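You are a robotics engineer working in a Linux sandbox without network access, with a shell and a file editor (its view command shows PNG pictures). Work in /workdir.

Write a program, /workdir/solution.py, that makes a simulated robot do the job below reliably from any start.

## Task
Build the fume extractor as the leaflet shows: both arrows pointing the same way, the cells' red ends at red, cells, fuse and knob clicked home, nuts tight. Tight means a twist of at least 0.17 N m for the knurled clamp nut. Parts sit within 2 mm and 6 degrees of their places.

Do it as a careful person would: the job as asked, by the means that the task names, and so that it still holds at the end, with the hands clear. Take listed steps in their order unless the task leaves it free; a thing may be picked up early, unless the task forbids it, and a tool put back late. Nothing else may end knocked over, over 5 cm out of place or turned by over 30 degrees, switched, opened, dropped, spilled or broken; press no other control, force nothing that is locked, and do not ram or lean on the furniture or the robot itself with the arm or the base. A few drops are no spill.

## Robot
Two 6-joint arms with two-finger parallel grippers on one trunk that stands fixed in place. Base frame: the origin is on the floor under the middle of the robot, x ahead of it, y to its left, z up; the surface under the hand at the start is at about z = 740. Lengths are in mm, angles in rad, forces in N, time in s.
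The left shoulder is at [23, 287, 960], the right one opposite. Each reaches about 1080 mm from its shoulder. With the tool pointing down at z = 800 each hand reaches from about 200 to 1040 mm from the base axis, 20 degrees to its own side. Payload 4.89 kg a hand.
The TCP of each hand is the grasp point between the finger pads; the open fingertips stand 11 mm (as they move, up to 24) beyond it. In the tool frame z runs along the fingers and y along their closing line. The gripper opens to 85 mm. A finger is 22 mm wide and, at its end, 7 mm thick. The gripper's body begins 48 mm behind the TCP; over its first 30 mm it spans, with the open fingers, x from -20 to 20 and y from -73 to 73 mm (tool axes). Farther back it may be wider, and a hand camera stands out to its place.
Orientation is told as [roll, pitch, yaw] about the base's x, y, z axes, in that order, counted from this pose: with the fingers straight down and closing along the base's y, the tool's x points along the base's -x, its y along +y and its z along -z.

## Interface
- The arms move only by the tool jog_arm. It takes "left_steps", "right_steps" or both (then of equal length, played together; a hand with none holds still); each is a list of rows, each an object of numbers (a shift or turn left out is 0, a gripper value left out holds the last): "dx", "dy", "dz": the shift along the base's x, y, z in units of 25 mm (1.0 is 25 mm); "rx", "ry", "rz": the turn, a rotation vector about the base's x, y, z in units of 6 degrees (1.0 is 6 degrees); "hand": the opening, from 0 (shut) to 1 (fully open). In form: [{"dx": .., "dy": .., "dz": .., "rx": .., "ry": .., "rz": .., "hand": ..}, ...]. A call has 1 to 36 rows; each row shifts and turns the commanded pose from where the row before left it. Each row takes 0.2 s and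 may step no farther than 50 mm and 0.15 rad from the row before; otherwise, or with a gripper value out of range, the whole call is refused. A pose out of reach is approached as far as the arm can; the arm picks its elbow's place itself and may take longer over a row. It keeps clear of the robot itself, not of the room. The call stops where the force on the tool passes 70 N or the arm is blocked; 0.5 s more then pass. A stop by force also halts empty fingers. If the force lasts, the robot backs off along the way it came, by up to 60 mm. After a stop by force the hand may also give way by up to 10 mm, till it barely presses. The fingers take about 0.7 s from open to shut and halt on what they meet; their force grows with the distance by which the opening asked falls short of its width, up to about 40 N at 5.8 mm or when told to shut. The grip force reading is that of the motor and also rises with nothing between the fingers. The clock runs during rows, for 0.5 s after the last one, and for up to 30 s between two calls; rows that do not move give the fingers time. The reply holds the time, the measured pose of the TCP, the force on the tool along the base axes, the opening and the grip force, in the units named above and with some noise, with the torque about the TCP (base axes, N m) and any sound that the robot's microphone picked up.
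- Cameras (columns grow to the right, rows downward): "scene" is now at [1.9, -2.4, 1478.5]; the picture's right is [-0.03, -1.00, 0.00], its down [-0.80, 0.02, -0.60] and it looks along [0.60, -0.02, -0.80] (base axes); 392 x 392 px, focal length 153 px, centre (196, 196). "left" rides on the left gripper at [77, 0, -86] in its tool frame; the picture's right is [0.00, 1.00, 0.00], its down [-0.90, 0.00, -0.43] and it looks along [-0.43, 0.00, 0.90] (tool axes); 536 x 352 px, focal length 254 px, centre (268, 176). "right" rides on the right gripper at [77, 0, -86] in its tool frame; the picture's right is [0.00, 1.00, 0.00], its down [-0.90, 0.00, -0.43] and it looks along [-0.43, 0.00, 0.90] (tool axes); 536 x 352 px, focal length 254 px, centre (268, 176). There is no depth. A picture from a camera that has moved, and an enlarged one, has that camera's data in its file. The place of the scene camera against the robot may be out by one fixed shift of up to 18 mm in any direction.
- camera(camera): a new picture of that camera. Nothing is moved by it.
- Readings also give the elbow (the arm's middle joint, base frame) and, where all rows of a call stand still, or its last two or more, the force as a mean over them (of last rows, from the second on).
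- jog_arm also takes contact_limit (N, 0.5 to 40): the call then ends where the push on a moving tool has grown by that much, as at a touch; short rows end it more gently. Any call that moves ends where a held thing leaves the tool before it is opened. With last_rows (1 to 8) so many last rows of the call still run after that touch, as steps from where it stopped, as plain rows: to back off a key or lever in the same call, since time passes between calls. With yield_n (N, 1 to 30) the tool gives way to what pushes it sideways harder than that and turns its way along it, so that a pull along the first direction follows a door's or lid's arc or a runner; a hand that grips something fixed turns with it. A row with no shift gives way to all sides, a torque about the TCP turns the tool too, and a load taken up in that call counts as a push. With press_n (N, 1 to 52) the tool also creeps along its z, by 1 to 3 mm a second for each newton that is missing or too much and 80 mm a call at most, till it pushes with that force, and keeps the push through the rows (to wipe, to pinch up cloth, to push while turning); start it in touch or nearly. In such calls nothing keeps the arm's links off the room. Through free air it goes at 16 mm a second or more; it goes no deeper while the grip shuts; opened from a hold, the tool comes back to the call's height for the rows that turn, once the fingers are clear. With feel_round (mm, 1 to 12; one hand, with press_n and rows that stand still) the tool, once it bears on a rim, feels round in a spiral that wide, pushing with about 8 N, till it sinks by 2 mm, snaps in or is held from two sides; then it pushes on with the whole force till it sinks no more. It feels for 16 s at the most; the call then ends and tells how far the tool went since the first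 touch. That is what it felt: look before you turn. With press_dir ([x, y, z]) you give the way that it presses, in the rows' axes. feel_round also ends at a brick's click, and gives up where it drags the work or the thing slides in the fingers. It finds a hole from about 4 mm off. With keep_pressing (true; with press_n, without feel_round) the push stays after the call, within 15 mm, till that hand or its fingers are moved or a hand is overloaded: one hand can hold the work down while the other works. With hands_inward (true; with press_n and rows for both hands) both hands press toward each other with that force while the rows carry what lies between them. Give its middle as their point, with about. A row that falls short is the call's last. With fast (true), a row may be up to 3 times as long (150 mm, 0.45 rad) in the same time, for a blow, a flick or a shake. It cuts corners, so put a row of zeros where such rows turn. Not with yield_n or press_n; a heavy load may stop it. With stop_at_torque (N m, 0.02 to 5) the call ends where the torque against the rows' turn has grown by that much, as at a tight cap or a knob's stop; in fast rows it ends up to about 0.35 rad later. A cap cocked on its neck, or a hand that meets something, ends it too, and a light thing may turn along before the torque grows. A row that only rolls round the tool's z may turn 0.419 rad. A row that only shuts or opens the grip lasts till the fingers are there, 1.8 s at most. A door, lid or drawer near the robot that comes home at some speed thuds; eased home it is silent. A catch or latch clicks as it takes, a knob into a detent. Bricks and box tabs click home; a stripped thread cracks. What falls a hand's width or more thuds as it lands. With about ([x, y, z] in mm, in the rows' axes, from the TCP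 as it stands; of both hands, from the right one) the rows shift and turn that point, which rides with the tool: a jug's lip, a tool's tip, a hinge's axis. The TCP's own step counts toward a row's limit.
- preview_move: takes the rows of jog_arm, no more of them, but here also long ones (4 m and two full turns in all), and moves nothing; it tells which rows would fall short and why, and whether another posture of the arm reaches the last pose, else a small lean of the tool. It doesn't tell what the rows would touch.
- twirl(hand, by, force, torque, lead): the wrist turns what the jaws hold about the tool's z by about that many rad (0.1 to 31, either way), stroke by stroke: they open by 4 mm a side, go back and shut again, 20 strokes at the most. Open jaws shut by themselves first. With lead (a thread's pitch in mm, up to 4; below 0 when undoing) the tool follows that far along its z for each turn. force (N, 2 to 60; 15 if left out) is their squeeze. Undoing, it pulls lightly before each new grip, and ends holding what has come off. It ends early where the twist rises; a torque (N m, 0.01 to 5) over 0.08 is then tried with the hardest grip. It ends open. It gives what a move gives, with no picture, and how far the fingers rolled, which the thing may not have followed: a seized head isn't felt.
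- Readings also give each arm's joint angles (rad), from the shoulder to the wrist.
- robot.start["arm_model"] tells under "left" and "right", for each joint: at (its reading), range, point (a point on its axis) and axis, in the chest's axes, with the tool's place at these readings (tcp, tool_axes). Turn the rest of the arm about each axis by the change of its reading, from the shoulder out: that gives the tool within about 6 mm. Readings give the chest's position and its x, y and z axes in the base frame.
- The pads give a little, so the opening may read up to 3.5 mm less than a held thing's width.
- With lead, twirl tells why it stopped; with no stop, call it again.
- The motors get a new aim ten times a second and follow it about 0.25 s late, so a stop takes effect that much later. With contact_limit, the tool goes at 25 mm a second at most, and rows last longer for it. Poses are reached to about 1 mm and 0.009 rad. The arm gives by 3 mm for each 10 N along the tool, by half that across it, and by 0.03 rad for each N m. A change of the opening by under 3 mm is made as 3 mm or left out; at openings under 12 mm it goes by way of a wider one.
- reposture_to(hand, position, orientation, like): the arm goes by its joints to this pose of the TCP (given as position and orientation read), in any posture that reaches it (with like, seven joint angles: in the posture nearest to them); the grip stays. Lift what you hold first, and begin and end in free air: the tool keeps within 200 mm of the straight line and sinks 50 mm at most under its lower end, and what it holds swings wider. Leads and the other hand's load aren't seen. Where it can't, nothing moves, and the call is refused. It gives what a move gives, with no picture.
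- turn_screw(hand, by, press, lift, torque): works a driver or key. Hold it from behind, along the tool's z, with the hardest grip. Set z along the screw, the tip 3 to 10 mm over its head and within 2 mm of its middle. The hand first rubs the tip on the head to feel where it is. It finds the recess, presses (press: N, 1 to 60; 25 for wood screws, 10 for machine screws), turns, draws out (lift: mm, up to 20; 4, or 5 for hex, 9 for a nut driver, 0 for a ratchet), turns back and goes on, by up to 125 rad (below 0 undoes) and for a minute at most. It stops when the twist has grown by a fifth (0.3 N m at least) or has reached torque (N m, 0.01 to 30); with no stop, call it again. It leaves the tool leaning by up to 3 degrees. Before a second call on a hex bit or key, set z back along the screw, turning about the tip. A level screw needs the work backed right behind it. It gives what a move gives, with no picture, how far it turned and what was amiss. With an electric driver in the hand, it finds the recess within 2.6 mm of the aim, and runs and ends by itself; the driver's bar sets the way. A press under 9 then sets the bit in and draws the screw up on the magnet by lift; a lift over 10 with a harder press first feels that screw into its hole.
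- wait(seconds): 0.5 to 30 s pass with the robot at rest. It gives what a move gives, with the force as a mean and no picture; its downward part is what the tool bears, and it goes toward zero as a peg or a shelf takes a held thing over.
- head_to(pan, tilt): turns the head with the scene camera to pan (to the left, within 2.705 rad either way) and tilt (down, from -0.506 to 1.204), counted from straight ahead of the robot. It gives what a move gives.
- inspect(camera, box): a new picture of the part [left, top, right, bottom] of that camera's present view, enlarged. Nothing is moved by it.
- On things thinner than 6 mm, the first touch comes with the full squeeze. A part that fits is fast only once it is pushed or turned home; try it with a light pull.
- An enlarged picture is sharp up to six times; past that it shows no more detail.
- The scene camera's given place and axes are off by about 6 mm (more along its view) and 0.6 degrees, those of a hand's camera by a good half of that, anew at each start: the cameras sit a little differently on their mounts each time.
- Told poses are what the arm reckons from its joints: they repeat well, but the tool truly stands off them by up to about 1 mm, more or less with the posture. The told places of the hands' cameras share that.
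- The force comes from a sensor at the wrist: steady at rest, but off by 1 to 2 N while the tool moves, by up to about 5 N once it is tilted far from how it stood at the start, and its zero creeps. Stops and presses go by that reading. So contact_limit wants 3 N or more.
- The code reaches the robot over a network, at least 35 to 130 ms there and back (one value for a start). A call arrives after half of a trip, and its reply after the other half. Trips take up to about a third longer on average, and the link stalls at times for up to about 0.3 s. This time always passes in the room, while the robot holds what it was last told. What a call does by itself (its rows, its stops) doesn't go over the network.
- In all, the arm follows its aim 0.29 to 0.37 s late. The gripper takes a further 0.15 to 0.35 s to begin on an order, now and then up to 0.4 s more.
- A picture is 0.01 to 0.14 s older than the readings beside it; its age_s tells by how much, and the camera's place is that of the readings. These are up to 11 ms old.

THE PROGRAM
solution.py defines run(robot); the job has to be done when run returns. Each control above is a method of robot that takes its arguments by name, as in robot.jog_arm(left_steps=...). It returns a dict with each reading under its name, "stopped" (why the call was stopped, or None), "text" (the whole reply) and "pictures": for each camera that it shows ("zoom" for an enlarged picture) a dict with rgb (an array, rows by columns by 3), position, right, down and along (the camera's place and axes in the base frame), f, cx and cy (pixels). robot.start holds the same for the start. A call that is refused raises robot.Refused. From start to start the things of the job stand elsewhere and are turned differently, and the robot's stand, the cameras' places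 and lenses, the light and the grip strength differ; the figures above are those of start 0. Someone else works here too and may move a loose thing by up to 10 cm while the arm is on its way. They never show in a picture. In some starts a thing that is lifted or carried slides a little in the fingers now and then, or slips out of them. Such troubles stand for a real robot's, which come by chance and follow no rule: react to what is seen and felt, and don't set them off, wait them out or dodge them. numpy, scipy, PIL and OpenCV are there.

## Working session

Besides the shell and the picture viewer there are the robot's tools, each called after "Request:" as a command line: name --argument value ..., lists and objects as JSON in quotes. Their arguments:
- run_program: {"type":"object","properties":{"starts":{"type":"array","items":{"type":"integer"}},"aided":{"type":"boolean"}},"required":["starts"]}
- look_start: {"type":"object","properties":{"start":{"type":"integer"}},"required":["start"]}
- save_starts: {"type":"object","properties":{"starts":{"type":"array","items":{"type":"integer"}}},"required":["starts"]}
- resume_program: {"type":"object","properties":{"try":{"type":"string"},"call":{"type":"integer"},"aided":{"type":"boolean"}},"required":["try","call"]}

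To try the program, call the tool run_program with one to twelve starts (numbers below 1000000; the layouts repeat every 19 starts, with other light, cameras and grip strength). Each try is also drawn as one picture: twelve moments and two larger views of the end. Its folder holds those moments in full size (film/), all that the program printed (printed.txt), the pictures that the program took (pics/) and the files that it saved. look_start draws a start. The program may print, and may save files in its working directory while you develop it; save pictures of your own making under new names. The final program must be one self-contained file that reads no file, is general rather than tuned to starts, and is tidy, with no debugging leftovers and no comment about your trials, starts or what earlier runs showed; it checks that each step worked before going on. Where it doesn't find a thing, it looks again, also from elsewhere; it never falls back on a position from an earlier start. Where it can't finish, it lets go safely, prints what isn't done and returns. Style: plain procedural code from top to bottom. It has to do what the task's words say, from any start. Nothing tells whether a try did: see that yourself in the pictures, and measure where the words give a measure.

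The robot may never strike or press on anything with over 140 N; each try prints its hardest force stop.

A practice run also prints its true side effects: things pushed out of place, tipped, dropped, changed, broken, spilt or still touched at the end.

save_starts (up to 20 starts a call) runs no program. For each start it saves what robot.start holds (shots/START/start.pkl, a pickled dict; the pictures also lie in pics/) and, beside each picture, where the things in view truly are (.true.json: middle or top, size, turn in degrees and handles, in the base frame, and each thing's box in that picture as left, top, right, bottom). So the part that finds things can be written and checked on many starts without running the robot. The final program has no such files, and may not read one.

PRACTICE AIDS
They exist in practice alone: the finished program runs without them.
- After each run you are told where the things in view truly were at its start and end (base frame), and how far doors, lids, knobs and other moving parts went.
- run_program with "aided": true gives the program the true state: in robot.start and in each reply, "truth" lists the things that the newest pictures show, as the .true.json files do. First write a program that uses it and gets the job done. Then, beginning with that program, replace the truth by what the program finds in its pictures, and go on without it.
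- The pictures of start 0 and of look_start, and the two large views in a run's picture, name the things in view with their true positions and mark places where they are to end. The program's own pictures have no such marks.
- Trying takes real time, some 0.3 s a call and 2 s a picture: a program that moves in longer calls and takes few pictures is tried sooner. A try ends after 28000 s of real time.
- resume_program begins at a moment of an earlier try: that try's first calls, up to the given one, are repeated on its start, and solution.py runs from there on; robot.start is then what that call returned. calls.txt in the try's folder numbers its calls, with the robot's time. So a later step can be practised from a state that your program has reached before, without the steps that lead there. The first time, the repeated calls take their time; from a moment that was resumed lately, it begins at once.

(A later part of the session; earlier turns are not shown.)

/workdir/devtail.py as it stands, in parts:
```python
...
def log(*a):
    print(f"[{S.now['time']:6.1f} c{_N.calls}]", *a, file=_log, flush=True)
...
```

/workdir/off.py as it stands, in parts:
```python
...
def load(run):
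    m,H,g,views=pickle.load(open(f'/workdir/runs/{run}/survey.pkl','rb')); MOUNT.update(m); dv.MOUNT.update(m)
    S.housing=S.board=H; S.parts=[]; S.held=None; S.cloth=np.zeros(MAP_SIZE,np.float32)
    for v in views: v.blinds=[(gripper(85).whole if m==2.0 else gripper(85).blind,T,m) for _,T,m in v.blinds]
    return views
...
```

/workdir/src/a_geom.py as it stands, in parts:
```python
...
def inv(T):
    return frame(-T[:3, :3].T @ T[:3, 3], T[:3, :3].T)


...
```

View /tmp/m.jpg

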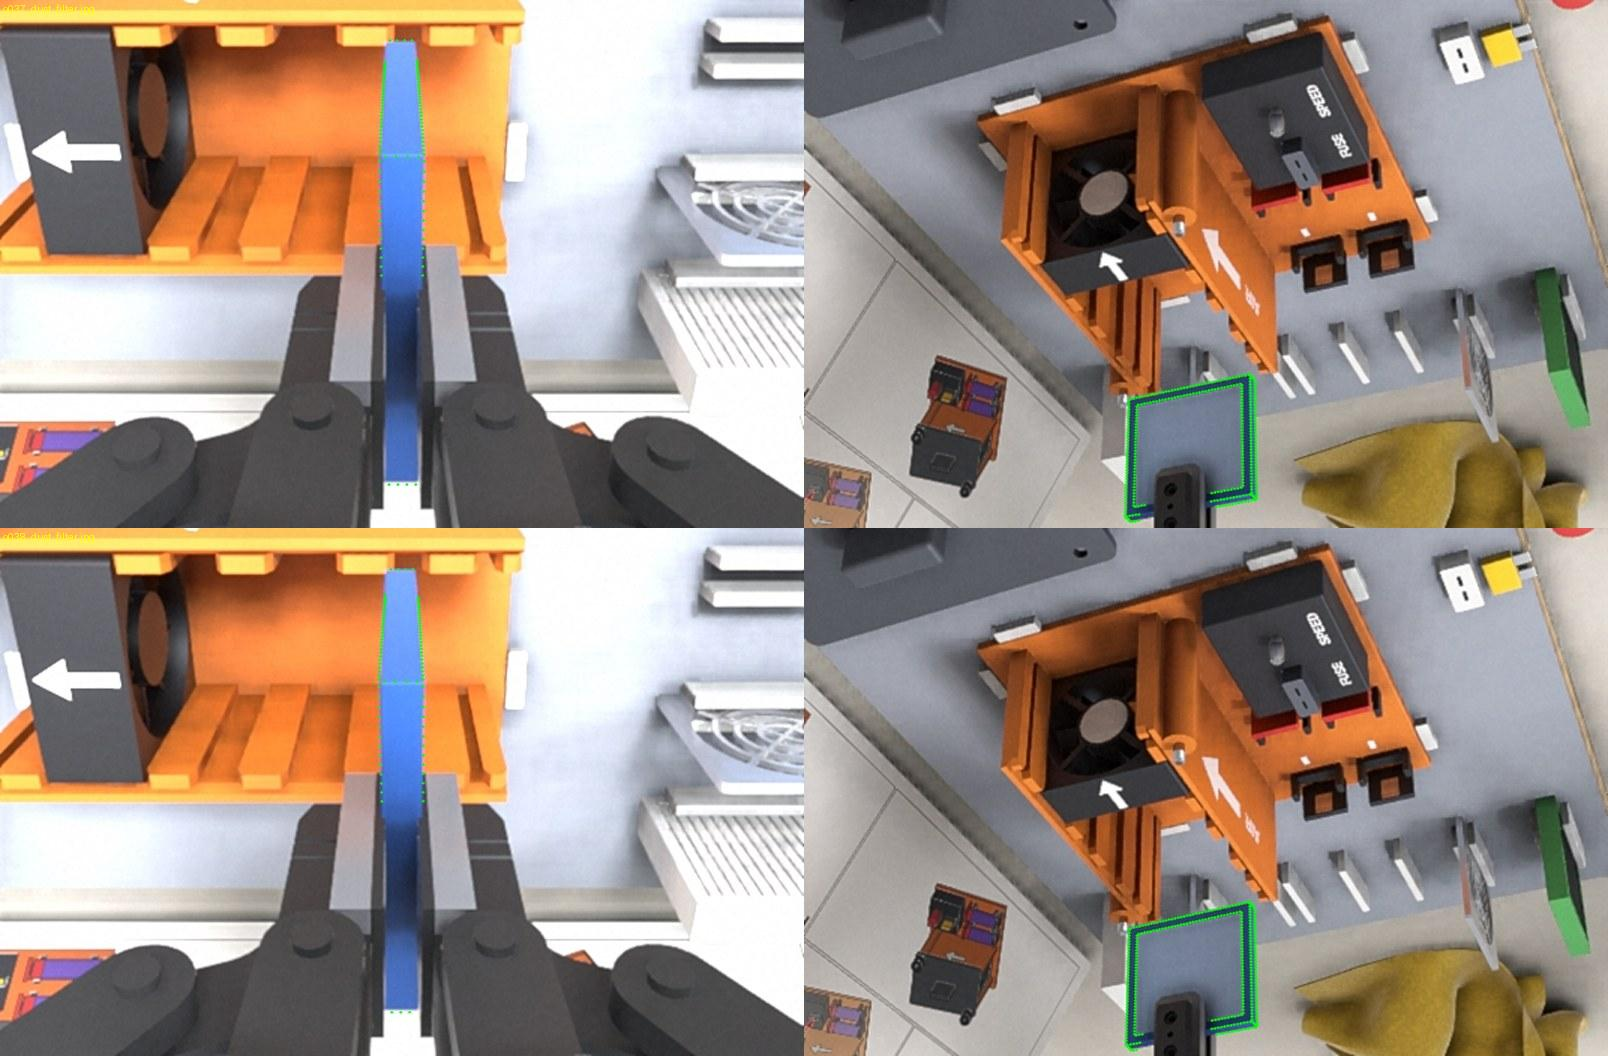

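```bash
cd /workdir; cat src/a_geom.py | sed -n 1,170p
```

```text
"""Builds the fume extractor in the leaflet's order.

The hands' cameras are first trued on the housing. Then each part is found by fitting its model to pictures, taken
with a hold that suits its seat, measured in the fingers, lowered by feel, fastened, and looked at before the next."""

import functools
import itertools
from types import SimpleNamespace

import cv2
import numpy as np
from scipy.optimize import least_squares
from scipy.spatial import ConvexHull
from scipy.spatial.distance import cdist
from scipy.spatial.transform import Rotation

X, Y, Z = np.eye(3)
TABLE = 740.0
S = SimpleNamespace()  # the robot, its last readings, and what is known of the scene
MOUNT = {}  # for each camera, how it truly sits against its told pose


# ---------------------------------------------------------------- poses (4 x 4, mm)

def frame(p=(0, 0, 0), R=None):
    T = np.eye(4)
    T[:3, 3] = p
    if R is not None:
        T[:3, :3] = R
    return T


def turn(axis, degrees):
    """A pose that turns about an axis through the origin."""
    return frame(R=Rotation.from_rotvec(unit(axis) * np.radians(degrees)).as_matrix())


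def shift(x=0.0, y=0.0, z=0.0):
    return frame((x, y, z))


def nudge(step):
    """The pose for three shifts and a rotation vector."""
    return frame(step[:3], Rotation.from_rotvec(step[3:]).as_matrix())


def difference(T):
    """The three shifts and the rotation vector of a pose."""
    return np.r_[T[:3, 3], Rotation.from_matrix(T[:3, :3]).as_rotvec()]


def inv(T):
    return frame(-T[:3, :3].T @ T[:3, 3], T[:3, :3].T)


def carry(T, points):
    return np.asarray(points, float) @ T[:3, :3].T + T[:3, 3]


def unit(v):
    v = np.asarray(v, float)
    return v / np.maximum(np.linalg.norm(v, axis=-1, keepdims=True), 1e-9)


def angle(a, b):
    return np.degrees(np.arccos(np.clip(unit(a) @ unit(b), -1, 1)))


def axes(p, y, z):
    """The pose at p with this z axis, its y axis as near to y as can be."""
    z = unit(z)
    x = unit(np.cross(y, z))
    return frame(p, np.stack([x, np.cross(z, x), z], 1))


# ---------------------------------------------------------------- shapes

def box(x0, x1, y0, y1, z0, z1):
    return np.array(list(itertools.product((x0, x1), (y0, y1), (z0, z1))), float)


def ring(radius, z, x=0.0, y=0.0, sides=32):
    a = np.arange(sides) * 2 * np.pi / sides
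    return np.stack([x + radius * np.cos(a), y + radius * np.sin(a), np.full(sides, float(z))], 1)


def rod(radius, z0, z1, x=0.0, y=0.0, sides=32):
    return np.r_[ring(radius, z0, x, y, sides), ring(radius, z1, x, y, sides)]


def oblong(x0, x1, y0, y1, z):
    return np.array([(x0, y0, z), (x1, y0, z), (x1, y1, z), (x0, y1, z)], float)


def shape(solids, marks=(), spacing=1.5, plain=()):
    """A model from convex solids and flat marks (outline, normal), with points along its edges.
    The plain solids only hide things: their edges are not looked for."""
    edges, planes = [], []
    for count, corners in enumerate(list(solids) + list(plain)):
        hull = ConvexHull(corners)
        planes.append(np.unique(hull.equations.round(6), axis=0))
        normals = hull.equations[:, :3]
        for i, neighbours in enumerate(hull.neighbors if count < len(solids) else ()):
            for k, j in enumerate(neighbours):
                bend = normals[i] @ normals[j]
                if j > i and bend < 0.99999:
                    a, b = corners[np.delete(hull.simplices[i], k)]
                    edges.append((a, b, normals[i], normals[j], bend < 0.75))
    for outline, normal in marks:
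        edges += [(a, b, normal, normal, True) for a, b in zip(outline, np.roll(outline, -1, 0))]
    rows = []
    for a, b, n1, n2, sharp in edges:
        n = max(1, int(np.linalg.norm(b - a) / spacing))
        rows += [np.r_[a + (b - a) * (k + 0.5) / n, unit(b - a), n1, n2, sharp] for k in range(n)]
    rows = np.array(rows).reshape(-1, 13)
    corners = list(solids) + list(plain)
    middles = np.array([c.mean(0) for c in corners])
    return SimpleNamespace(corners=corners, planes=planes, middles=middles, points=rows[:, :3], along=rows[:, 3:6],
                           radii=np.array([np.linalg.norm(c - m, axis=1).max() for c, m in zip(corners, middles)]),
                           n1=rows[:, 6:9], n2=rows[:, 9:12], sharp=rows[:, 12] > 0, hull=np.vstack(corners))


def hidden(model, T, points, eye, margin=-0.15):
    """Which points the model at pose T hides from the eye."""
    local, eye = carry(inv(T), points), carry(inv(T), eye)
    out = np.zeros(len(points), bool)
    middle = local.mean(0)
    share = np.clip((model.middles - middle) @ (eye - middle) / np.sum((eye - middle) ** 2), 0, 1)
    apart = np.linalg.norm(model.middles - middle - share[:, None] * (eye - middle), axis=1) - model.radii - margin
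    for k in np.flatnonzero(apart < np.linalg.norm(local - middle, axis=1).max()):
        planes = model.planes[k]
        start = local @ planes[:, :3].T + planes[:, 3] - margin
        end = planes[:, :3] @ eye + planes[:, 3] - margin
        near = np.flatnonzero(~((start > 0) & (end > 0)).any(1) & ~out)
        start = start[near]
        cross = start / np.where(np.abs(start - end) < 1e-9, 1e-9, start - end)
        out[near] = np.where(start > 0, cross, 0).max(1) < np.where(end > 0, cross, 1).min(1)
    return out


def skin(solid, count=120):
    """Points spread over a convex solid's surface, with their normals."""
    hull = ConvexHull(solid)
    a, b, c = np.moveaxis(solid[hull.simplices], 1, 0)
    area = np.cumsum(np.linalg.norm(np.cross(b - a, c - a), axis=1))
    k = np.arange(count) + 0.5
    face = np.searchsorted(area, k / count * area[-1])
    u, v = np.sqrt(k * 0.7549 % 1)[:, None], (k * 0.5698 % 1)[:, None]
    return a[face] * (1 - u) + b[face] * u * (1 - v) + c[face] * u * v, hull.equations[face, :3]


def block(x, y, half_x, half_y, height):
    return box(x - half_x, x + half_x, y - half_y, y + half_y, 0, height)


def rounded(half_x, half_y, radius, z0, z1):
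    return np.array([(sx * (half_x - radius + radius * np.cos(a)), sy * (half_y - radius + radius * np.sin(a)), z)
                     for sx in (-1, 1) for sy in (-1, 1) for a in np.radians([0, 22.5, 45, 67.5, 90]) for z in (z0, z1)])


def along_y(points):
    """The same shape with its y and z changed over."""
    return np.asarray(points, float)[:, [0, 2, 1]]


def arrow(tail, neck, point, shaft, head, z):
    return np.array([(shaft, tail, z), (shaft, neck, z), (head, neck, z), (0, point, z),
                     (-head, neck, z), (-shaft, neck, z), (-shaft, tail, z)], float)
```

```bash
cd /workdir; cat src/ba_parts.py src/bb_kinds.py
```

```text
# ---------------------------------------------------------------- the housing and its board
# Housing axes: the origin lies under its middle, x runs from the cells to the duct, the air goes to -y.
# The board's axes are the same, lower by the housing's feet.

DUCT_X, DUCT_TOP, FLOOR, FEET, BOARD = 32.0, 64.75, 4.0, 0.9, 10.0
SLOTS = [(-63.4, 3), (-35.6, 25), (-4.4, 10), (21.4, 14), (45.1, 6), (63.4, 3)]
STUDS = [(-7.4, -57.9), (71.4, 57.9)]
HOLDERS = [(-28.0, 36.0), (-61.0, 36.0)]
SHAFT, SOCKET = (-50.0, -58.0), (-50.0, -28.0)
RACK = [(-124, 10), (-80, 3), (-30, 25), (22, 6), (66, 3), (112, 14)]
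RACK_Y = 160.0


def housing_model():
    solids = [box(-79.7, 80, -77.7, 77.7, 0, FLOOR), box(-75.5, -24.3, -75.5, -12.4, FLOOR, 23.6),
              box(-4.6, 4.6, -12, 12, 23.6, 32) + (*SOCKET, 0),
              np.r_[rod(3, 23.6, 34.5, *SHAFT, 16), ring(2.3, 35.3, *SHAFT, 16)]]
    ends = [-71.25] + [y + side * (thick / 2 + 0.33) for y, thick in SLOTS for side in (-1, 1)] + [71.25]
    for side in (-1, 1):
        rib, wall, outside = DUCT_X + side * np.array([26.4, 30.4, 34.45])
        solids.append(box(wall, outside, -71.25, 71.25, FLOOR, DUCT_TOP))
        solids += [np.r_[box(rib, wall, a, b, FLOOR, 61.5), oblong(rib, wall, a + 1.6, b - 1.6, 64.55)]
                   for a, b in zip(ends[::2], ends[1::2])]
    for x, y in STUDS:
        solids += [rod(7, FLOOR, DUCT_TOP + 0.2, x, y), rod(2.45, DUCT_TOP, 72.2, x, y, 16)]
    marks = [(carry(shift(-2.45, 0, 45.3) @ turn(Y, -90), arrow(22, -4.2, -22.3, 4.2, 11.5, 0)), -X)]
    marks += [(oblong(-0.55, 0.55, y - 2.7, y + 2.7, 32) + (*SOCKET, 0), Z) for y in (-4.6, 4.6)]
    for x, y in HOLDERS:
        for side in (-1, 1):
            solids.append(box(x - 10.7, x + 10.7, y + side * 33.35, y + side * 36.85, FLOOR, 22.85))
            solids += [box(x + side * 9.8, x + side * 12.4, y + at - 2.85, y + at + 2.85, FLOOR, 17.6) for at in (-24, 24)]
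        marks += [(oblong(x - 3.3, x + 3.3, 21.45, 23.15, FLOOR), Z), (oblong(x - 0.85, x + 0.85, 19, 25.6, FLOOR), Z)]
    return shape(solids, marks, spacing=2.0)


def board_model():
    """The board with its rack, cradles, rests and stops."""
    solids = [box(-152, 148, -220, 220, -BOARD, 0), block(-124, -40, 6, 13, 8)]
    for side in (-1, 1):
        solids += [block(x + side * (thick / 2 + 2.6), RACK_Y, 1.9, 21.8, 13) for x, thick in RACK]
        solids.append(block(66 + side * 36, -160, 4, 30, 8))
        for other in (-1, 1):
            solids += [block(x + other * 11.1, -160 + side * 24, 1.45, 3, 13) for x in (-78, -38)]
            solids += [block(side * 83.6, other * 51, 3, 10, 6), block(side * 52, other * 81.5, 10, 3, 6)]
        solids += [block(x, -160 + side * 24, 9.7, 3, 3.5) for x in (-78, -38)]
    return shape([], plain=solids)


HOUSING, FIXTURES = housing_model(), board_model()
RAISED = shape([], plain=FIXTURES.corners[1:])
ELECTRICS = shape([], plain=[solid for solid in HOUSING.corners if solid[:, 0].max() < -15])
LEAFLET = shape([], plain=[np.r_[oblong(160, 400, -270, 270, -BOARD), oblong(340, 400, -270, 270, 270)]])


# ---------------------------------------------------------------- the gripper, in the tool's axes

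FULL_OPENING, PAD_HALF = 85.0, 11.0
CAMERA = axes((76.6, 0, -86.2), (-0.9028, 0, -0.43), (-0.43, 0, 0.9028))


def fingertip(opening):
    """How far the fingertips stand beyond the TCP."""
    return np.sqrt(57.5 ** 2 - (opening / 2 - 5.7) ** 2) - 33.15


def both_sides(solids):
    return [solid * (1, side, 1) for solid in solids for side in (-1, 1)]


def crust(solids, spacing):
    """Points all over the solids' faces and edges."""
    faces = [skin(solid, int(ConvexHull(solid).area / (1.5 * spacing) ** 2))[0] for solid in solids]
    return np.vstack([*solids, *faces, shape(solids, spacing=spacing).points])


@functools.cache
def gripper(opening):
    """The hand at an opening: its pads as a camera sees them, what of it blocks the view, and points that must stay clear."""
    y, z = opening / 2, fingertip(opening)
    outline = [(x, z - 37.3) for x in (-PAD_HALF, PAD_HALF)]
    outline += [(side * (6 + 5 * np.cos(a)), z - 5 + 5 * np.sin(a)) for side in (-1, 1) for a in np.radians([0, 30, 60, 90])]
    pads = [np.array([(u, y + depth, v) for u, v in outline for depth in layer]) for layer in ((0, 1.55), (1.55, 6.6))]
    elbow = 62 + 0.14 * opening
    fingers = [box(-PAD_HALF, PAD_HALF, y, y + 7, z - 37.5, z),
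               np.r_[oblong(-7, 7, y + 6, y + 13, z - 6.5), box(-8, 8, y + 3, y + 32, z - 56, z - 44)]]
    links = [np.r_[box(-15, 15, y + 1, y + 14, z - 50, z - 37), box(-20, 20, 8, 21, -82, -66)],
             np.r_[box(-13, 13, y + 20, y + 33, z - 56, z - 44), box(-17, 17, 40, elbow, -86, -60)]]
    body = [np.r_[oblong(-20, 20, -22, 22, -48), box(-20, 20, -42, 42, -101, -76)], rod(39, -165, -101, sides=16),
            box(-58, -32, -18, 18, -120, -82), box(36, 70, -8, 8, -126, -100),
            np.array([(u, side * 15, v) for u, v in ((63, -94), (87, -82), (99, -105), (77, -115)) for side in (-1, 1)], float)]
    return SimpleNamespace(pads=shape(both_sides(pads), spacing=1.0),
                           blind=shape([], plain=both_sides(fingers + links) + body[:1]),
                           whole=shape([], plain=both_sides(fingers + links) + body),
                           fingers=crust(both_sides(fingers), 2.0), body=crust(both_sides(links) + body, 6.0))


# ---------------------------------------------------------------- the loose parts, each in the axes it has when built in

ANY_TURNS = Rotation.random(20000, 0).as_matrix()


def spins(axis, count):
    return [turn(axis, 360 * k / count) for k in range(count)]


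def upright(up):
    """The turn that brings this axis of a part to the top."""
    return inv(axes((0, 0, 0), X if abs(up[1]) > 0.9 else Y, up))


def patch(points, normal):
    return np.asarray(points, float), np.tile(normal, (len(points), 1))


def hold(tip, closing, approach, width, cost=0.0, give=2):
    """A way to hold a part, with either finger on either side. G is the tool's pose in the part's axes.
    tip: where the middle of the fingers' ends comes. give: how much higher they may take it."""
    return [SimpleNamespace(G=axes(tip, side * closing, approach) @ shift(z=-fingertip(width)), width=width, cost=cost,
                            give=give, low=False) for side in (1, -1)]


def leaning(corner, closing, up, toward, degrees, width, cost, low=False):
    """A hold for turning a part over: the hand leans from up toward another axis, its pads' lowest corner at corner.
    low: the corner must come as near to the ground as it can."""
    s, c = np.sin(np.radians(degrees)), np.cos(np.radians(degrees))
    holds = hold(corner + PAD_HALF * (s * up - c * toward), closing, -c * up - s * toward, width, cost)
    for way in holds:
        way.low = low
    return holds


def rolling(ground, up, radius, degrees, cost):
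    """A leaning hold that stays clear of the ground both while a round part stands on this end and while it lies."""
    corner = (ground + 1.3 * up) * Z + (2 * PAD_HALF * np.cos(np.radians(degrees)) - radius + 1.3) * Y
    return leaning(corner, X, up * Z, Y, degrees, 2 * radius, cost)


def distinct(turns, alike, degrees):
    """Poses from those of the turns that lie so far apart, not counting what leaves the part as it was."""
    kept = []
    while len(turns):
        kept.append(frame(R=turns[0]))
        same = np.array([(kept[-1] @ T)[:3, :3] for T in alike])
        turns = turns[np.einsum("nij,kij->nk", turns, same).max(1) < 1 + 2 * np.cos(np.radians(degrees))]
    return kept


def kind(name, model, paint, alike, ups, holds, round_about=None, thick=None, berths=(), shows=1.0, lean=180):
    """paint: colours with the spots that show them. alike: the turns that leave the part as it was.
    ups: the axes that may point up when it is set down, the best first. lean: how far it may tilt after a fall.
    round_about: the axis of a round part. thick: that of a plate.
    berths: its poses in the places that the board has for it. shows: the share of its edges that stand out."""
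    middle = (model.hull.min(0) + model.hull.max(0)) / 2
    size = np.ptp(model.hull, axis=0).max()
    level = np.array([(turn(Z, yaw) @ upright(up))[:3, :3] for up in ups for yaw in range(0, 360, 10 if size > 50 else 15)])
    tumbled = np.r_[level, ANY_TURNS[ANY_TURNS[:, 2, 2] > np.cos(np.radians(lean))]]
    return SimpleNamespace(name=name, model=model, paint=paint, alike=alike, ups=ups, holds=holds,
                           rests=distinct(level, alike, 6), tumbles=distinct(tumbled, alike, np.clip(1150 / size, 12, 22)),
                           round_about=round_about, thick=thick, berths=berths, shows=shows, middle=middle, size=size,
                           crust=crust(model.corners, min(4.0, size / 10)))


def in_rack(thick):
    return [shift(x, RACK_Y, 30) @ turn(Z, 90) for x, gap in RACK if gap == thick]


def plate_kind(name, thick, colour, inner):
    body = box(-30, 30, -thick / 2, thick / 2, -30, 30)
    marks = [(along_y(outline) + side * thick / 2 * Y, side * Y) for outline in inner for side in (-1, 1)]
    points, normals = skin(body, 500)
    rim = np.abs(points[:, [0, 2]]).max(1) > 26.5
    holds = hold(15 * Z, Y, -Z, thick, give=10)
    for degrees in (40, 50):
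        holds += leaning(25 * Z + (1 - thick / 2) * Y, X, Y, Z, degrees, 60, 40, low=thick < 8)
    return kind(name, shape([body], marks), [(colour, points[rim], normals[rim])],
                [a @ b for a in spins(Y, 4) for b in spins(Z, 2)], [Z, Y], holds, thick=thick, berths=in_rack(thick))


def fan_kind():
    body = along_y(rounded(30, 30, 2.3, -12.5, 12.5))
    marks = [(carry(side, arrow(10.6, -1.95, -10.8, 1.8, 5.55, 30)), side[:3, 2]) for side in spins(Y, 4)]
    marks += [(along_y(ring(radius, side * 12.5)), side * Y) for radius, side in ((27.85, 1), (27.85, -1), (11, -1))]
    paint = [("black", *skin(body)), ("white", *patch(along_y(ring(6, -12.5, sides=8)), -Y)),
             ("black", *patch(along_y(ring(6, 12.5, sides=8)), Y))]
    for side in spins(Y, 4):
        head = np.array([(-3, -3.6, 30), (3, -3.6, 30), (0, -6, 30)])
        paint += [("white", *patch(carry(side, head), side[:3, 2])),
                  ("black", *patch(carry(side, head[:2] * (1.3, -1, 1)), side[:3, 2]))]
    holds = hold(17 * Z, Y, -Z, 25, give=4)
    for side, degrees in itertools.product((-1, 1), (35, 45, 55)):
        holds += leaning(14 * Z - side * 7 * Y, X, side * Y, Z, degrees, 60, 10)
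    return kind("fan", shape([body], marks), paint, spins(Y, 4), [Z, Y, -Y], holds, berths=in_rack(25))


def cell_kind():
    red, purple = along_y(rod(9.25, -31.85, -22.3)), along_y(rod(9.25, -22.3, 31.85))
    model = shape([red, purple], [(along_y(ring(6.85, 31.85)), Y)], 1.2, plain=[along_y(rod(3.9, -33.2, -31.85, sides=8))])
    holds = [way for along in (0, -5, 5) for way in hold(along * Y - 4.5 * Z, X, -Z, 18.5, abs(along), give=1)]
    return kind("cell", model, [("purple", *skin(purple)), ("red", *skin(red))], spins(Y, 36), [Z], holds, Y)


def fuse_kind():
    body = box(-2.3, 2.3, -9.4, 9.4, 6.5, 18.5)
    blades = [box(-0.33, 0.33, y - 2.6, y + 2.6, 0, 6.5) for y in (-4.6, 4.6)]
    holds = hold(9 * Z, X, -Z, 5) + hold((-1.3, 0, 12.5), Y, -X, 19, 30)
    for degrees in (30, 38, 45):
        holds += leaning(np.array([-1.3, 0, 16.5]), Y, X, Z, degrees, 19, degrees / 3, low=True)
    return kind("fuse", shape([body] + blades, spacing=0.7), [("yellow", *skin(body))], spins(Z, 2), [X, Z], holds)


def knob_kind():
    body = np.r_[rod(9.8, 0, 15.3), ring(9.3, 15.8)]
    paint = [("red", *skin(body)), ("red", *patch(ring(1.5, 15.8, sides=6), Z)), ("hole", *patch(ring(1.5, 0, sides=6), -Z))]
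    holds = hold(4 * Z, X, -Z, 20, give=4)
    for ground, up, degrees in ((0, 1, 60), (0, 1, 45), (15.8, -1, 60), (15.8, -1, 45)):
        holds += rolling(ground, up, 10, degrees, 10)
    return kind("knob", shape([body], [(ring(3.15, 0, sides=16), -Z)], 0.8), paint, spins(Z, 24), [Z, X, -Z], holds, Z)


def nut_kind():
    body, hub = carry(turn(Z, 15), rod(12, 6, 16, sides=12)), rod(6.5, 0, 6)
    marks = [(ring(2.8, 0, sides=16), -Z), (ring(2.8, 16, sides=16), Z)]
    holds = hold(6 * Z, X, -Z, 23.2, give=3) + rolling(0, 1, 11.6, 45, 10) + rolling(0, 1, 11.6, 55, 10)
    holds += rolling(16, -1, 11.6, 60, 10) + rolling(16, -1, 11.6, 54, 16)
    return kind("nut", shape([body, hub], marks, 0.8), [("dark", *skin(body)), ("dark", *skin(hub))],
                spins(Z, 12), [Z, X, -Z], holds, Z)


def cover_kind():
    plate, handle = rounded(47.45, 71.45, 5, 0, 4), box(-6, 6, -19.8, 19.8, 4, 25.6)
    marks = [(ring(2.9, 4, side * 39.45, side * 57.9, 16), Z) for side in (-1, 1)]
    return kind("cover", shape([plate, handle], marks, 2.0), [("grey", *skin(plate))], spins(Z, 2), [Z],
                hold(8 * Z, X, -Z, 12, give=4) + hold(8 * Z, Y, -Z, 40, 5, give=4),
                berths=[shift(66, -160, 8) @ turn(Z, 90)], shows=0.82, lean=35)


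FRAME = [oblong(-26, 26, -26, 26, 0)]
FAN, CELL, FUSE, KNOB, NUT, COVER = fan_kind(), cell_kind(), fuse_kind(), knob_kind(), nut_kind(), cover_kind()
DUST = plate_kind("dust filter", 6, "blue", FRAME)
PLEATED = plate_kind("pleated filter", 14, "pale", FRAME)
CARBON = plate_kind("carbon filter", 10, "green", FRAME)
GUARD = plate_kind("wire guard", 3, "plain", [ring(radius, 0) for radius in (27, 20.7, 14.1)])
```

```bash
cd /workdir; cat src/ca_fit.py src/cb_find.py; ls runs/029_start84/pics | head -20
```

```text
# ---------------------------------------------------------------- fitting models to pictures

def eye_of(view):
    """The true pose of the camera that took the view."""
    return view.told @ MOUNT[view.camera]


def project(view, points):
    local = carry(inv(eye_of(view)), points)
    return local[..., :2] / np.maximum(local[..., 2:], 1.0) * view.f + view.middle


def sight(view, pixel):
    """The camera's place and the direction of the ray through a pixel."""
    eye = eye_of(view)
    flat = (np.asarray(pixel, float) - view.middle) / view.f
    return eye[:3, 3], unit(np.concatenate([flat, np.ones_like(flat[..., :1])], -1) @ eye[:3, :3].T)


def on_level(view, pixel, height):
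    origin, ray = sight(view, pixel)
    return origin + ray * ((height - origin[2]) / np.minimum(ray[..., 2:], -1e-3))


def inside(view, pixels, border=3):
    return ((pixels > border) & (pixels < np.array(view.rgb.shape[1::-1]) - border)).all(-1)


def sample(image, pixels):
    where = (pixels - 0.5).astype(np.float32)
    return cv2.remap(image, where[..., 0], where[..., 1], cv2.INTER_LINEAR, borderMode=cv2.BORDER_REPLICATE)


def unhidden(view, points, index, others):
    """Those of the indices whose points the view shows."""
    index = index[inside(view, project(view, points[index]))]
    for model, pose, margin in [(model, pose, -0.15) for model, pose in others] + view.blinds:
        if len(index):
            index = index[~hidden(model, pose, points[index], eye_of(view)[:3, 3], margin)]
    return index


def edges_in_view(model, T, view, others=(), most=10 ** 6):
    """The indices of the model's edge points that the view should show."""
    to_eye = unit(carry(inv(T), eye_of(view)[:3, 3]) - model.points)
    a, b = (model.n1 * to_eye).sum(1), (model.n2 * to_eye).sum(1)
    shown = (a * b < 0) | (model.sharp & (np.minimum(a, b) > 0) & (np.maximum(a, b) > 0.2))
    index = np.flatnonzero(shown & (np.abs((model.along * to_eye).sum(1)) < 0.96))
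    return unhidden(view, carry(T, model.points), index[::1 + len(index) // most], [(model, T), *others])


def find_edges(model, T, view, index, reach):
    """Looks across each edge, up to reach mm, for a step in colour.
    Gives the picture's normals, the pixels found and how clear each step is."""
    points = carry(T, model.points[index])
    pixels = project(view, points)
    along = unit(project(view, points + 0.1 * model.along[index] @ T[:3, :3].T) - pixels)
    across = along[:, ::-1] * (-1, 1)
    per_mm = view.f / np.linalg.norm(T[:3, 3] - view.told[:3, 3])
    span = max(2.0, reach * per_mm)
    step = max(0.5, span / 14)
    offsets = np.arange(-np.ceil(span / step) - 3, np.ceil(span / step) + 3.5) * step
    line = pixels[:, None] + offsets[None, :, None] * across[:, None]
    side = max(1.0, 0.45 * per_mm)
    profile = sum(sample(view.smooth, line + k * side * along[:, None]) for k in (-1, -0.5, 0, 0.5, 1)) / 5
    slope = np.linalg.norm(profile[:, 4:] + profile[:, 3:-1] - profile[:, 1:-3] - profile[:, :-4], axis=2) / 2
    offsets = offsets[3:-3]
    before, here, after = slope[:, :-2], slope[:, 1:-1], slope[:, 2:]
    worth = np.where((here >= before) & (here > after), np.sqrt(here), 0) * np.exp(-(offsets / span) ** 2)
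    best = worth.argmax(1)
    before, here, after = (s[np.arange(len(best)), best] for s in (before, here, after))
    found = offsets[best] + step * np.clip(0.5 * (before - after) / np.minimum(before + after - 2 * here, -1e-6), -0.5, 0.5)
    clear = np.where(worth.max(1) > 0, np.clip(here / view.grain - 1, 0, 2) / 2, 0)
    return across, pixels + found[:, None] * across, clear


def edge_errors(view, points, across, found):
    """Each edge's error in mm, and the direction in which its point must move to change it."""
    eye = eye_of(view)
    local = carry(inv(eye), points)
    normal = np.c_[across, -(across * (found - view.middle)).sum(1) / view.f]
    normal = unit(normal)
    return (local * normal).sum(1), normal @ eye[:3, :3].T


def fit(model, T, views, slack, reaches=(4, 2, 1, 0.6), others=(), pivot=np.eye(4)):
    """Moves the pose T till the model's edges lie on those in the views.
    slack: how far (mm, degrees) it may be expected to move, in the axes that the pivot has in the model."""
    T, pivot = nudge(difference(T)), nudge(difference(pivot))
    start = T @ pivot
    stiff = 1 / np.r_[slack[:3], np.radians(slack[3:])] ** 2
    support = 0.0
    for reach in reaches:
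        shown = [(view, edges_in_view(model, T, view, others)) for view in views]
        shown = [(view, index) for view, index in shown if len(index)]
        if not shown:
            break
        points = carry(inv(pivot), np.vstack([model.points[index] for _, index in shown]))
        for _ in range(2):
            found = [find_edges(model, T, view, index, reach) for view, index in shown]
            clear = np.concatenate([f[2] for f in found])
            for width in (1.0, 0.7, 0.5):
                parts = [edge_errors(view, carry(T, model.points[index]), f[0], f[1])
                         for (view, index), f in zip(shown, found)]
                error = np.concatenate([p[0] for p in parts])
                normal = np.vstack([p[1] for p in parts]) @ (T @ pivot)[:3, :3]
                J = np.c_[normal, np.cross(points, normal)]
                weight = clear / (1 + (error / (0.6 * width * reach)) ** 2) ** 2 / (0.6 * max(reach, 0.8)) ** 2
                pull = J.T @ (weight * error) + stiff * difference(inv(start) @ T @ pivot)
                T = T @ pivot @ nudge(-np.linalg.solve((J.T * weight) @ J + np.diag(stiff), pull)) @ inv(pivot)
        support = float(np.mean(clear * np.exp(-(error / 0.45) ** 2)))
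    return SimpleNamespace(T=T, support=support, count=sum(len(index) for _, index in shown))


# ---------------------------------------------------------------- recognising a part

COLOURS = {  # hue (degrees) with its tolerance, saturation from and to, brightness from and to (the table's is about 1)
    "red": (0, 13, 0.42, 1, 0.2, 9), "orange": (24, 10, 0.5, 1, 0.3, 9), "yellow": (52, 14, 0.4, 1, 0.35, 9),
    "green": (130, 30, 0.28, 1, 0.2, 9), "blue": (222, 17, 0.42, 1, 0.22, 9), "purple": (263, 23, 0.36, 1, 0.2, 9),
    "black": (0, 180, 0, 0.45, 0, 0.47), "dark": (0, 180, 0, 0.45, 0, 0.6), "grey": (0, 180, 0, 0.35, 0.28, 0.64),
    "white": (0, 180, 0, 0.28, 0.55, 9), "pale": (0, 180, 0, 0.15, 0.6, 9), "plain": (0, 180, 0, 0.3, 0.4, 9),
    "hole": (0, 180, 0, 1, 0, 0.48), "cloth": (0, 180, 0.35, 1, 0.1, 9)}


def tint(view, colour):
    """Where the view shows the colour."""
    if colour not in view.maps:
        hue, within, least, most, dark, bright = COLOURS[colour]
        burnt_out = np.float32(255 * S.gain[view.camera].min())
        h, s, v = cv2.split(cv2.cvtColor(np.minimum(view.smooth, burnt_out) / 190, cv2.COLOR_RGB2HSV))
        v /= np.clip(np.percentile(v[::4, ::4], 85), 0.95, 1.4)
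        found = (np.abs((h - hue + 180) % 360 - 180) <= within) & (s >= least) & (s <= most) & (v >= dark) & (v <= bright)
        view.maps[colour] = found.astype(np.float32)
    return view.maps[colour]


def edge_maps(view, width):
    """For eight directions, where an edge that faces that way lies within about width pixels."""
    width = int(np.clip(round(width), 1, 12))
    if width not in view.maps:
        image = cv2.GaussianBlur(view.smooth, (0, 0), 0.3 + 0.15 * width)
        dx, dy = (cv2.Sobel(image, cv2.CV_32F, *order) / 8 for order in ((1, 0), (0, 1)))
        xx, yy, xy = (dx * dx).sum(2), (dy * dy).sum(2), (dx * dy).sum(2)
        strength = np.sqrt(xx + yy) * (1.5 + 0.15 * width) / view.grain
        strength = np.clip(strength - 1, 0, None) / (strength + 2)
        facing = np.arctan2(2 * xy, xx - yy)
        disc = cv2.getStructuringElement(cv2.MORPH_ELLIPSE, (width // 2 * 2 + 1,) * 2)
        maps = np.array([cv2.GaussianBlur(cv2.dilate(strength * np.clip(np.cos(facing - k * np.pi / 4), 0, 1) ** 2, disc),
                                          (0, 0), 0.5 * width) for k in range(8)], np.float32)
        view.maps[width] = maps - 0.6 * maps.mean(0)
    return view.maps[width]


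def cells_of(view, points, shifts):
    """The picture's cell for each point under each shift, as a flat index."""
    eye, (rows, columns) = eye_of(view), view.rgb.shape[:2]
    local = carry(inv(eye), points).astype(np.float32).T[:, None] + (shifts @ eye[:3, :3]).astype(np.float32).T[:, :, None]
    u, v = local[:2] * (view.f / np.maximum(local[2], 1)) + view.middle[:, None, None].astype(np.float32)
    return np.clip(v, 0, rows - 1).astype(int) * columns + np.clip(u, 0, columns - 1).astype(int)


def colour_match(paint, model, T, views, shifts, others):
    """For each shift, how well the views show the model's colours where they should."""
    total, weights = np.zeros(len(shifts)), 1e-6
    if not paint:
        return total
    points, normals = (np.vstack([p[k] for p in paint]) for k in (1, 2))
    group = np.concatenate([[k] * len(p[1]) for k, p in enumerate(paint)])
    points, normals = carry(T, points), normals @ T[:3, :3].T
    for view in views:
        facing = (unit(view.told[:3, 3] - points) * normals).sum(1)
        index = unhidden(view, points, np.flatnonzero(facing > 0.15), [(model, T), *others])
        for k in np.unique(group[index]):
            spots = index[group[index] == k][:40]
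            weight = (2.0 if k == 0 else 1.0) * facing[spots].mean() * min(1.0, len(spots) / min(8, len(paint[k][1])))
            total += weight * tint(view, paint[k][0]).ravel()[cells_of(view, points[spots], shifts)].mean(1)
            weights += weight
    return total / weights


def match(model, paint, T, views, step, counts, others=(), along=np.eye(3)):
    """Tries the pose under a grid of shifts along three axes. Gives the best score with its pose."""
    shifts = step * np.stack(np.meshgrid(*[np.arange(-n, n + 1) for n in counts]), -1).reshape(-1, 3) @ along.T
    total, seen = np.zeros(len(shifts)), 10
    for view in views:
        index = edges_in_view(model, T, view, others, most=240)
        if len(index):
            points = carry(T, model.points[index])
            run = project(view, points + 0.1 * model.along[index] @ T[:3, :3].T) - project(view, points)
            facing = np.round(np.arctan2(run[:, 0], -run[:, 1]) / (np.pi / 8)).astype(int) % 8
            maps = edge_maps(view, step * view.f / np.linalg.norm(T[:3, 3] - view.told[:3, 3]))
            total += maps.ravel()[cells_of(view, points, shifts) + facing * maps[0].size].sum(1)
            seen += len(index)
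    score = total / seen
    best = np.argsort(-score)[:150]
    score = score[best] + 0.4 * colour_match(paint, model, T, views, shifts[best], others)
    return score.max(), frame(shifts[best[score.argmax()]]) @ T


def best_match(matches):
    return max(matches, key=lambda scored: scored[0])[1]


def about(point, change, T):
    """The pose T turned about a point."""
    return frame(point) @ change @ frame(-np.asarray(point)) @ T


def settle(kind, T, views, others, slack=(3, 3, 3, 8, 8, 8), reaches=(2.5, 1.5, 1, 0.6), pivot=None):
    """Fits a part from near its pose, and rates the result by edges and colours.
    A sheen may hide a colour, so colours count for less where the edges agree very well."""
    found = fit(kind.model, T, views, slack, reaches, others, frame(kind.middle) if pivot is None else pivot)
    found.colour = colour_match(kind.paint, kind.model, found.T, views, np.zeros((1, 3)), others)[0]
    edges = found.support / kind.shows * min(1.0, found.count / 60)
    found.worth = edges * (found.colour + (1 - found.colour) * np.interp(edges, (0.7, 0.92), (0, 0.55)))
    return found


def recognise(kind, poses, views, others, spread=5, coarse=False):
    """The best poses of the part that can be reached from these rough ones, which are the rougher if coarse."""
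    step = 1.5 + kind.size / 45
    rough = [match(kind.model, kind.paint, T, views, 1.7 * step if coarse else step, (spread, spread, 3), others) for T in poses]
    fits = []
    for _, T in sorted(rough, key=lambda scored: -scored[0])[:10 if coarse else 4]:
        for degrees, stride in [(13, step), (9, step)] * coarse + [(9, 0.6 * step), (9, 0.6 * step), (4, 0.6 * step)]:
            middle = carry(T, kind.middle)
            near = [T] + [about(middle, turn(axis, side * degrees), T) for axis in (X, Y, Z) for side in (-1, 1)]
            T = best_match(match(kind.model, kind.paint, N, views, stride, (2, 2, 2), others) for N in near)
        fits.append(settle(kind, T, views, others))
    return fits


def best_of(finds):
    return max(finds, key=lambda found: found.worth)
000_left.json
000_left.png
000_right.json
000_right.png
000_scene.json
000_scene.png
001_zoom.json
001_zoom.png
002_zoom.json
002_zoom.png
003_left.json
003_left.png
004_right.json
004_right.png
008_zoom.json
008_zoom.png
010_zoom.json
010_zoom.png
013_zoom.json
013_zoom.png
```

```bash
cd /workdir; cat > cal_all.py <<'E'
import pickle,glob,sys,numpy as np,types
from scipy.spatial.transform import Rotation
np.set_printoptions(suppress=True,precision=2,linewidth=200)
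def d6(T): return np.r_[T[:3,3],Rotation.from_matrix(T[:3,:3]).as_rotvec(degrees=True)]
for f in sorted(glob.glob('runs/0[12]*/state1.pkl')):
    try: d=pickle.load(open(f,'rb'))
    except Exception as e: print(f,e); continue
    s=d['S'].get('sites')
    if not s: continue
    g=d['S']['gain']
    print(f[5:16],'L',d6(s['left']),'R-L',d6(np.linalg.inv(s['left'])@s['right']),'gain',np.round([g['left'].mean(),g['right'].mean()],2))
E
python3 cal_all.py; head -30 runs/029_start84/calls.txt | cut -c1-160
```

```text
017_start38 L [623.48 -55.49 751.45  -0.02  -0.06   0.02] R-L [-0.48  0.16 -0.53 -0.02  0.02  0.09] gain [1.37 1.29]
017_start40 L [672.81  -5.4  752.61  -0.02  -0.14   0.07] R-L [ 0.03 -0.45 -1.93 -0.03  0.09 -0.08] gain [1.04 1.25]
017_start42 L [723.24  95.15 751.02  -0.07  -0.     0.12] R-L [-0.03  0.81  0.03  0.02 -0.05 -0.01] gain [1.19 1.23]
017_start44 L [623.37  45.93 751.11   0.01  -0.01  -0.05] R-L [-0.54 -0.02 -0.67 -0.03  0.02  0.12] gain [1.3  1.18]
017_start49 L [773.14 -54.91 751.63   0.05  -0.05   0.06] R-L [-0.24 -0.31 -0.83  0.04 -0.   -0.2 ] gain [0.97 1.11]
017_start52 L [672.5   45.38 751.48  -0.1   -0.05   0.02] R-L [ 0.1  -0.19 -0.6  -0.01  0.01  0.07] gain [1.09 1.14]
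018_start39 L [723.65  45.58 751.36   0.01  -0.06   0.1 ] R-L [-0.74 -0.23 -0.21  0.01 -0.    0.  ] gain [1.31 1.26]
018_start41 L [723.46  -5.21 750.4   -0.04  -0.11   0.1 ] R-L [ 0.03 -0.02 -0.16  0.01  0.08 -0.2 ] gain [1.09 1.48]
018_start43 L [ 623.02 -104.39  751.28   -0.02   -0.05    0.27] R-L [-0.77  0.22  0.    0.1  -0.03 -0.2 ] gain [1.26 1.34]
018_start45 L [673.63  45.13 751.23   0.02  -0.07  -0.16] R-L [ 0.18 -0.1  -0.46 -0.01  0.01  0.05] gain [1.11 0.97]
018_start46 L [673.88 -55.47 751.67  -0.    -0.08  -0.02] R-L [ 0.06 -0.17 -1.09  0.04  0.02 -0.1 ] gain [1.3  1.44]
018_start47 L [673.9   -4.94 751.57  -0.08  -0.18  -0.03] R-L [ 0.19  0.69  0.35  0.02 -0.02  0.05] gain [1.19 1.4 ]
022_start48 L [671.05  95.11 749.58   0.05   0.01  -0.15] R-L [ 1.02 -0.18  1.31  0.02 -0.05  0.21] gain [1.25 0.89]
022_start50 L [773.43  -4.63 750.26   0.02  -0.06   0.04] R-L [ 0.63 -1.05  0.38  0.01  0.01 -0.11] gain [1.03 1.25]
022_start51 L [622.27  45.72 750.71  -0.02   0.04  -0.01] R-L [ 0.4   0.22  0.19 -0.05 -0.08 -0.  ] gain [1.09 1.21]
022_start53 L [ 622.68 -104.68  751.49   -0.1    -0.04    0.09] R-L [-0.85 -0.25 -1.07 -0.05  0.08 -0.09] gain [1.1  1.38]
022_start54 L [772.56  94.45 751.2   -0.03  -0.06  -0.07] R-L [ 0.46 -0.95 -0.58 -0.05 -0.06 -0.  ] gain [1.14 1.34]
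022_start55 L [671.88  -5.07 751.31  -0.04   0.03  -0.05] R-L [-0.26  0.25 -0.58 -0.03  0.02  0.02] gain [1.06 1.26]
024_start56 L [721.4   94.44 750.89   0.03   0.11  -0.06] R-L [-0.34  0.75 -0.73 -0.07 -0.03  0.19] gain [1.05 1.21]
024_start60 L [723.62  -3.99 751.41   0.03  -0.08   0.05] R-L [-0.8  -0.09 -0.52  0.06  0.09 -0.04] gain [0.91 1.29]
024_start64 L [673.71  46.46 751.9    0.08  -0.13  -0.01] R-L [-0.76 -0.35 -0.76 -0.08  0.03  0.12] gain [0.96 1.03]
024_start65 L [672.67 -55.81 751.57   0.14  -0.17  -0.07] R-L [ 0.46  0.2  -0.54 -0.14  0.05  0.21] gain [1.08 1.38]
024_start69 L [773.37  -5.48 751.52  -0.1   -0.04   0.23] R-L [ 0.39 -0.13 -0.69  0.03 -0.04 -0.2 ] gain [0.93 1.15]
024_start72 L [ 622.85 -104.62  751.39   -0.01   -0.11   -0.03] R-L [-0.15  0.15 -0.57  0.02  0.02  0.12] gain [1.26 1.42]
029_start77 L [723.9   45.48 751.33  -0.04  -0.09   0.02] R-L [-0.32 -0.18 -0.61 -0.05  0.02  0.09] gain [1.23 1.1 ]
029_start78 L [672.    -4.55 751.12   0.04   0.06  -0.15] R-L [ 0.88 -0.13 -0.62 -0.06 -0.1   0.27] gain [1.3  1.21]
029_start80 L [724.19  94.79 751.18   0.04  -0.2    0.07] R-L [-0.78  0.02  0.11 -0.1   0.09  0.07] gain [1.11 1.07]
029_start82 L [622.65  44.63 751.61  -0.09  -0.13   0.12] R-L [-0.43  0.07 -0.77  0.02  0.04 -0.08] gain [1.24 1.22]
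029_start84 L [672.65 -54.32 749.27   0.02  -0.1   -0.04] R-L [ 0.77 -0.11  2.1   0.02 -0.05  0.11] gain [0.75 1.33]
029_start85 L [672.56  -4.84 751.66  -0.06  -0.07   0.02] R-L [ 0.03 -0.78 -1.61 -0.02 -0.01  0.02] gain [1.24 1.15]
029_start86 L [672.72  95.62 750.76  -0.16   0.07   0.05] R-L [ 0.11 -0.27  0.12  0.11 -0.15 -0.05] gain [1.41 1.45]
029_start87 L [772.71 -54.22 751.26  -0.04  -0.01   0.11] R-L [-0.74  0.04 -1.54 -0.09  0.08 -0.08] gain [1.13 1.09]
1 0.1 s inspect
2 0.2 s inspect
3 0.4 s camera
4 0.5 s camera
5 4.7 s jog_arm
6 8.4 s jog_arm
7 8.5 s inspect
8 11.2 s jog_arm
9 11.2 s inspect
10 13.9 s jog_arm
11 14.0 s inspect
12 16.8 s jog_arm
13 16.9 s inspect
14 19.6 s jog_arm
15 19.6 s inspect
16 19.9 s inspect
17 25.6 s jog_arm
18 31.4 s jog_arm
19 31.4 s inspect
20 34.1 s jog_arm
21 34.2 s inspect
22 37.1 s jog_arm
23 37.2 s inspect
24 40.2 s jog_arm
25 40.2 s inspect
26 43.2 s jog_arm
27 43.2 s inspect
28 43.4 s inspect
29 45.6 s jog_arm
30 45.7 s camera
```

View /workdir/runs/029_start84/pics/001_zoom.png

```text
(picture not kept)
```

```bash
cd /workdir; ls runs/029_start84/pics | grep png | head -40 | tr '\n' ' '; cat runs/029_start84/pics/001_zoom.json; echo; cat > yawstat.py <<'E'
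import re,glob,numpy as np,pickle
from scipy.spatial.transform import Rotation
np.set_printoptions(suppress=True,precision=2,linewidth=200)
for f in sorted(glob.glob('runs/02[49]*/log.txt')+glob.glob('runs/017*/log.txt')):
    L=open(f).read().split('\n'); job=None; out=[]
    sites=pickle.load(open(f.replace('log.txt','state1.pkl'),'rb'))['S']['sites']
    last=None
    for l in L:
        m=re.search(r'======= (?!done)(.*)',l)
        if m: job=m.group(1)
        m=re.search(r' ([lr]) p=\[([^\]]*)\] o=\[([^\]]*)\]',l)
        if m: last=(m.group(1),np.array(m.group(2).split(),float),np.array(m.group(3).split(),float))
        if '>> sink' in l and job in('fan','dust filter','pleated filter','carbon filter','outlet guard','inlet guard'):
            h,p,o=last; R=sites['left' if h=='l' else 'right'][:3,:3].T@Rotation.from_euler('xyz',o,degrees=True).as_matrix()
            y=R[:,1]*np.sign(R[1,1])
            if abs(y[1])>0.9: out.append(f"{job[:4]}{h}({np.degrees(y[2]):+.1f},{-np.degrees(y[0]):+.1f})")
    print(f[5:16],' '.join(out))
E
python3 yawstat.py
```

```text
000_left.png 000_right.png 000_scene.png 001_zoom.png 002_zoom.png 003_left.png 004_right.png 008_zoom.png 010_zoom.png 013_zoom.png 015_zoom.png 018_zoom.png 019_zoom.png 024_zoom.png 026_zoom.png 029_zoom.png 031_zoom.png 034_zoom.png 035_zoom.png 037_right.png 038_zoom.png 039_zoom.png 040_zoom.png 041_zoom.png 043_zoom.png 044_zoom.png 045_zoom.png 046_zoom.png 048_zoom.png 049_zoom.png 050_zoom.png 053_right.png 054_zoom.png 055_zoom.png 056_zoom.png 057_zoom.png 058_zoom.png 063_left.png 064_zoom.png 065_zoom.png {"position": [492.1, 203.2, 1193.4], "right": [0.0004, 1.0, -0.0003], "down": [0.9023, -0.0002, 0.4312], "along": [0.4312, -0.0004, -0.9023], "f": 379.6, "cx": 268.0, "cy": 88.5, "age_s": 0.027}
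017_start38 fanl(+0.3,-0.6) dustl(-0.3,-0.9) pleal(-0.5,-0.0) carbl(+0.0,-0.9) outll(+0.4,+0.1) inlel(+0.0,+0.2)
017_start40 fanl(-0.4,-0.3) dustl(-0.3,-0.6) pleal(+0.1,-0.3) carbl(-0.4,-0.6) outll(+0.1,-0.4) inlel(+0.7,+0.3)
017_start42 fanl(-0.5,-0.2) dustl(+0.2,-0.6) pleal(+0.1,-0.5) carbl(-0.0,-0.5) outll(+0.2,-0.0)
017_start44 fanl(+0.3,-0.3) dustl(-0.3,-0.4) pleal(-0.2,-0.2) carbl(-0.7,-0.8) outll(-0.1,+0.4) inlel(-0.4,-0.3)
017_start49 fanr(-0.3,-0.1) dustl(+0.1,-1.0) pleal(-0.3,-0.2) carbr(-0.2,+0.0) outlr(-0.5,-0.4) inlel(-0.3,-0.3)
017_start52 fanl(-0.2,-0.1) dustl(+0.4,-1.3) dustl(+0.2,-0.8) pleal(-0.0,-0.3) carbl(+0.2,-0.7) outll(-0.0,-0.2) inlel(-0.3,-0.0)
024_start56 fanl(+0.5,-0.3) dustl(-0.5,-0.6) pleal(+0.3,+0.2) carbl(-0.0,-0.7) outll(+0.2,-0.4) inlel(-0.1,-0.2)
024_start60 fanl(-0.0,-0.3) dustl(-0.2,-0.0) pleal(-0.5,-0.1) carbl(+0.1,-0.6) outll(-0.1,+0.1) inlel(-0.2,-0.1)
024_start64 fanl(-0.1,+0.1) dustl(-0.2,-0.7) pleal(+0.3,+0.1) carbl(-0.4,-0.7) outll(+0.1,+0.3) inlel(-0.1,+0.0)
024_start65 fanl(-0.1,+0.2) dustl(+0.3,-1.0) pleal(-0.4,-0.0) carbl(-0.2,-0.3) outll(-0.1,-0.2) inlel(-0.2,-0.3)
024_start69 fanl(-0.6,-0.3) dustl(-0.3,-0.9) pleal(-0.4,-0.2) carbl(-0.0,-0.9) outll(+0.3,-0.4) inlel(+0.1,-0.2)
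024_start72 fanl(-1.1,+0.2) dustl(+0.1,-0.6) pleal(-0.1,-0.4) carbl(+0.1,-0.9) outll(+0.1,-0.5) inlel(+0.2,-0.3)
029_start77 fanl(-0.1,+0.4) dustl(-0.5,-1.0) dustl(-0.5,-1.0) dustl(-0.5,-1.0) pleal(-0.8,+0.1) carbl(+0.0,-0.9) outll(-0.2,-0.0) inlel(-0.2,-0.0)
029_start78 fanl(-0.2,+0.0) dustl(-0.4,-0.4) pleal(+0.6,-0.2) carbl(-0.0,-0.2) outll(-0.1,+0.3) inlel(-0.1,-0.3)
029_start80 fanl(+0.7,+0.1) dustl(+0.5,-0.5) pleal(-0.0,-0.1) carbl(+0.3,-0.8) outll(+0.1,-0.2) inlel(+0.3,-0.5)
029_start82 fanl(+0.1,-0.2) dustl(-0.5,-1.1) pleal(+0.1,-0.2) carbl(+0.2,-1.0) outll(+0.3,+0.1) inlel(-0.1,-0.0)
029_start84 fanl(-0.4,-0.6) dustl(-0.6,-1.1) dustl(-0.5,-0.9) dustl(-0.6,-1.4)
029_start85 fanl(-0.1,-0.0) dustl(+0.1,-0.8) pleal(+0.2,-0.0) carbl(-0.8,-0.7) outll(+0.2,-0.2) inlel(-0.2,-0.0)
029_start86 fanl(-0.6,-0.2) dustl(-0.1,-1.0) pleal(+0.1,+0.3) carbl(-1.0,-0.6) outll(+0.1,-0.2) inlel(+0.2,-0.5)
029_start87 fanr(+0.3,+0.1) dustl(+0.1,-0.8) pleal(+0.2,+0.3) carbr(+0.1,+0.3) inlel(-0.4,-0.4)
```

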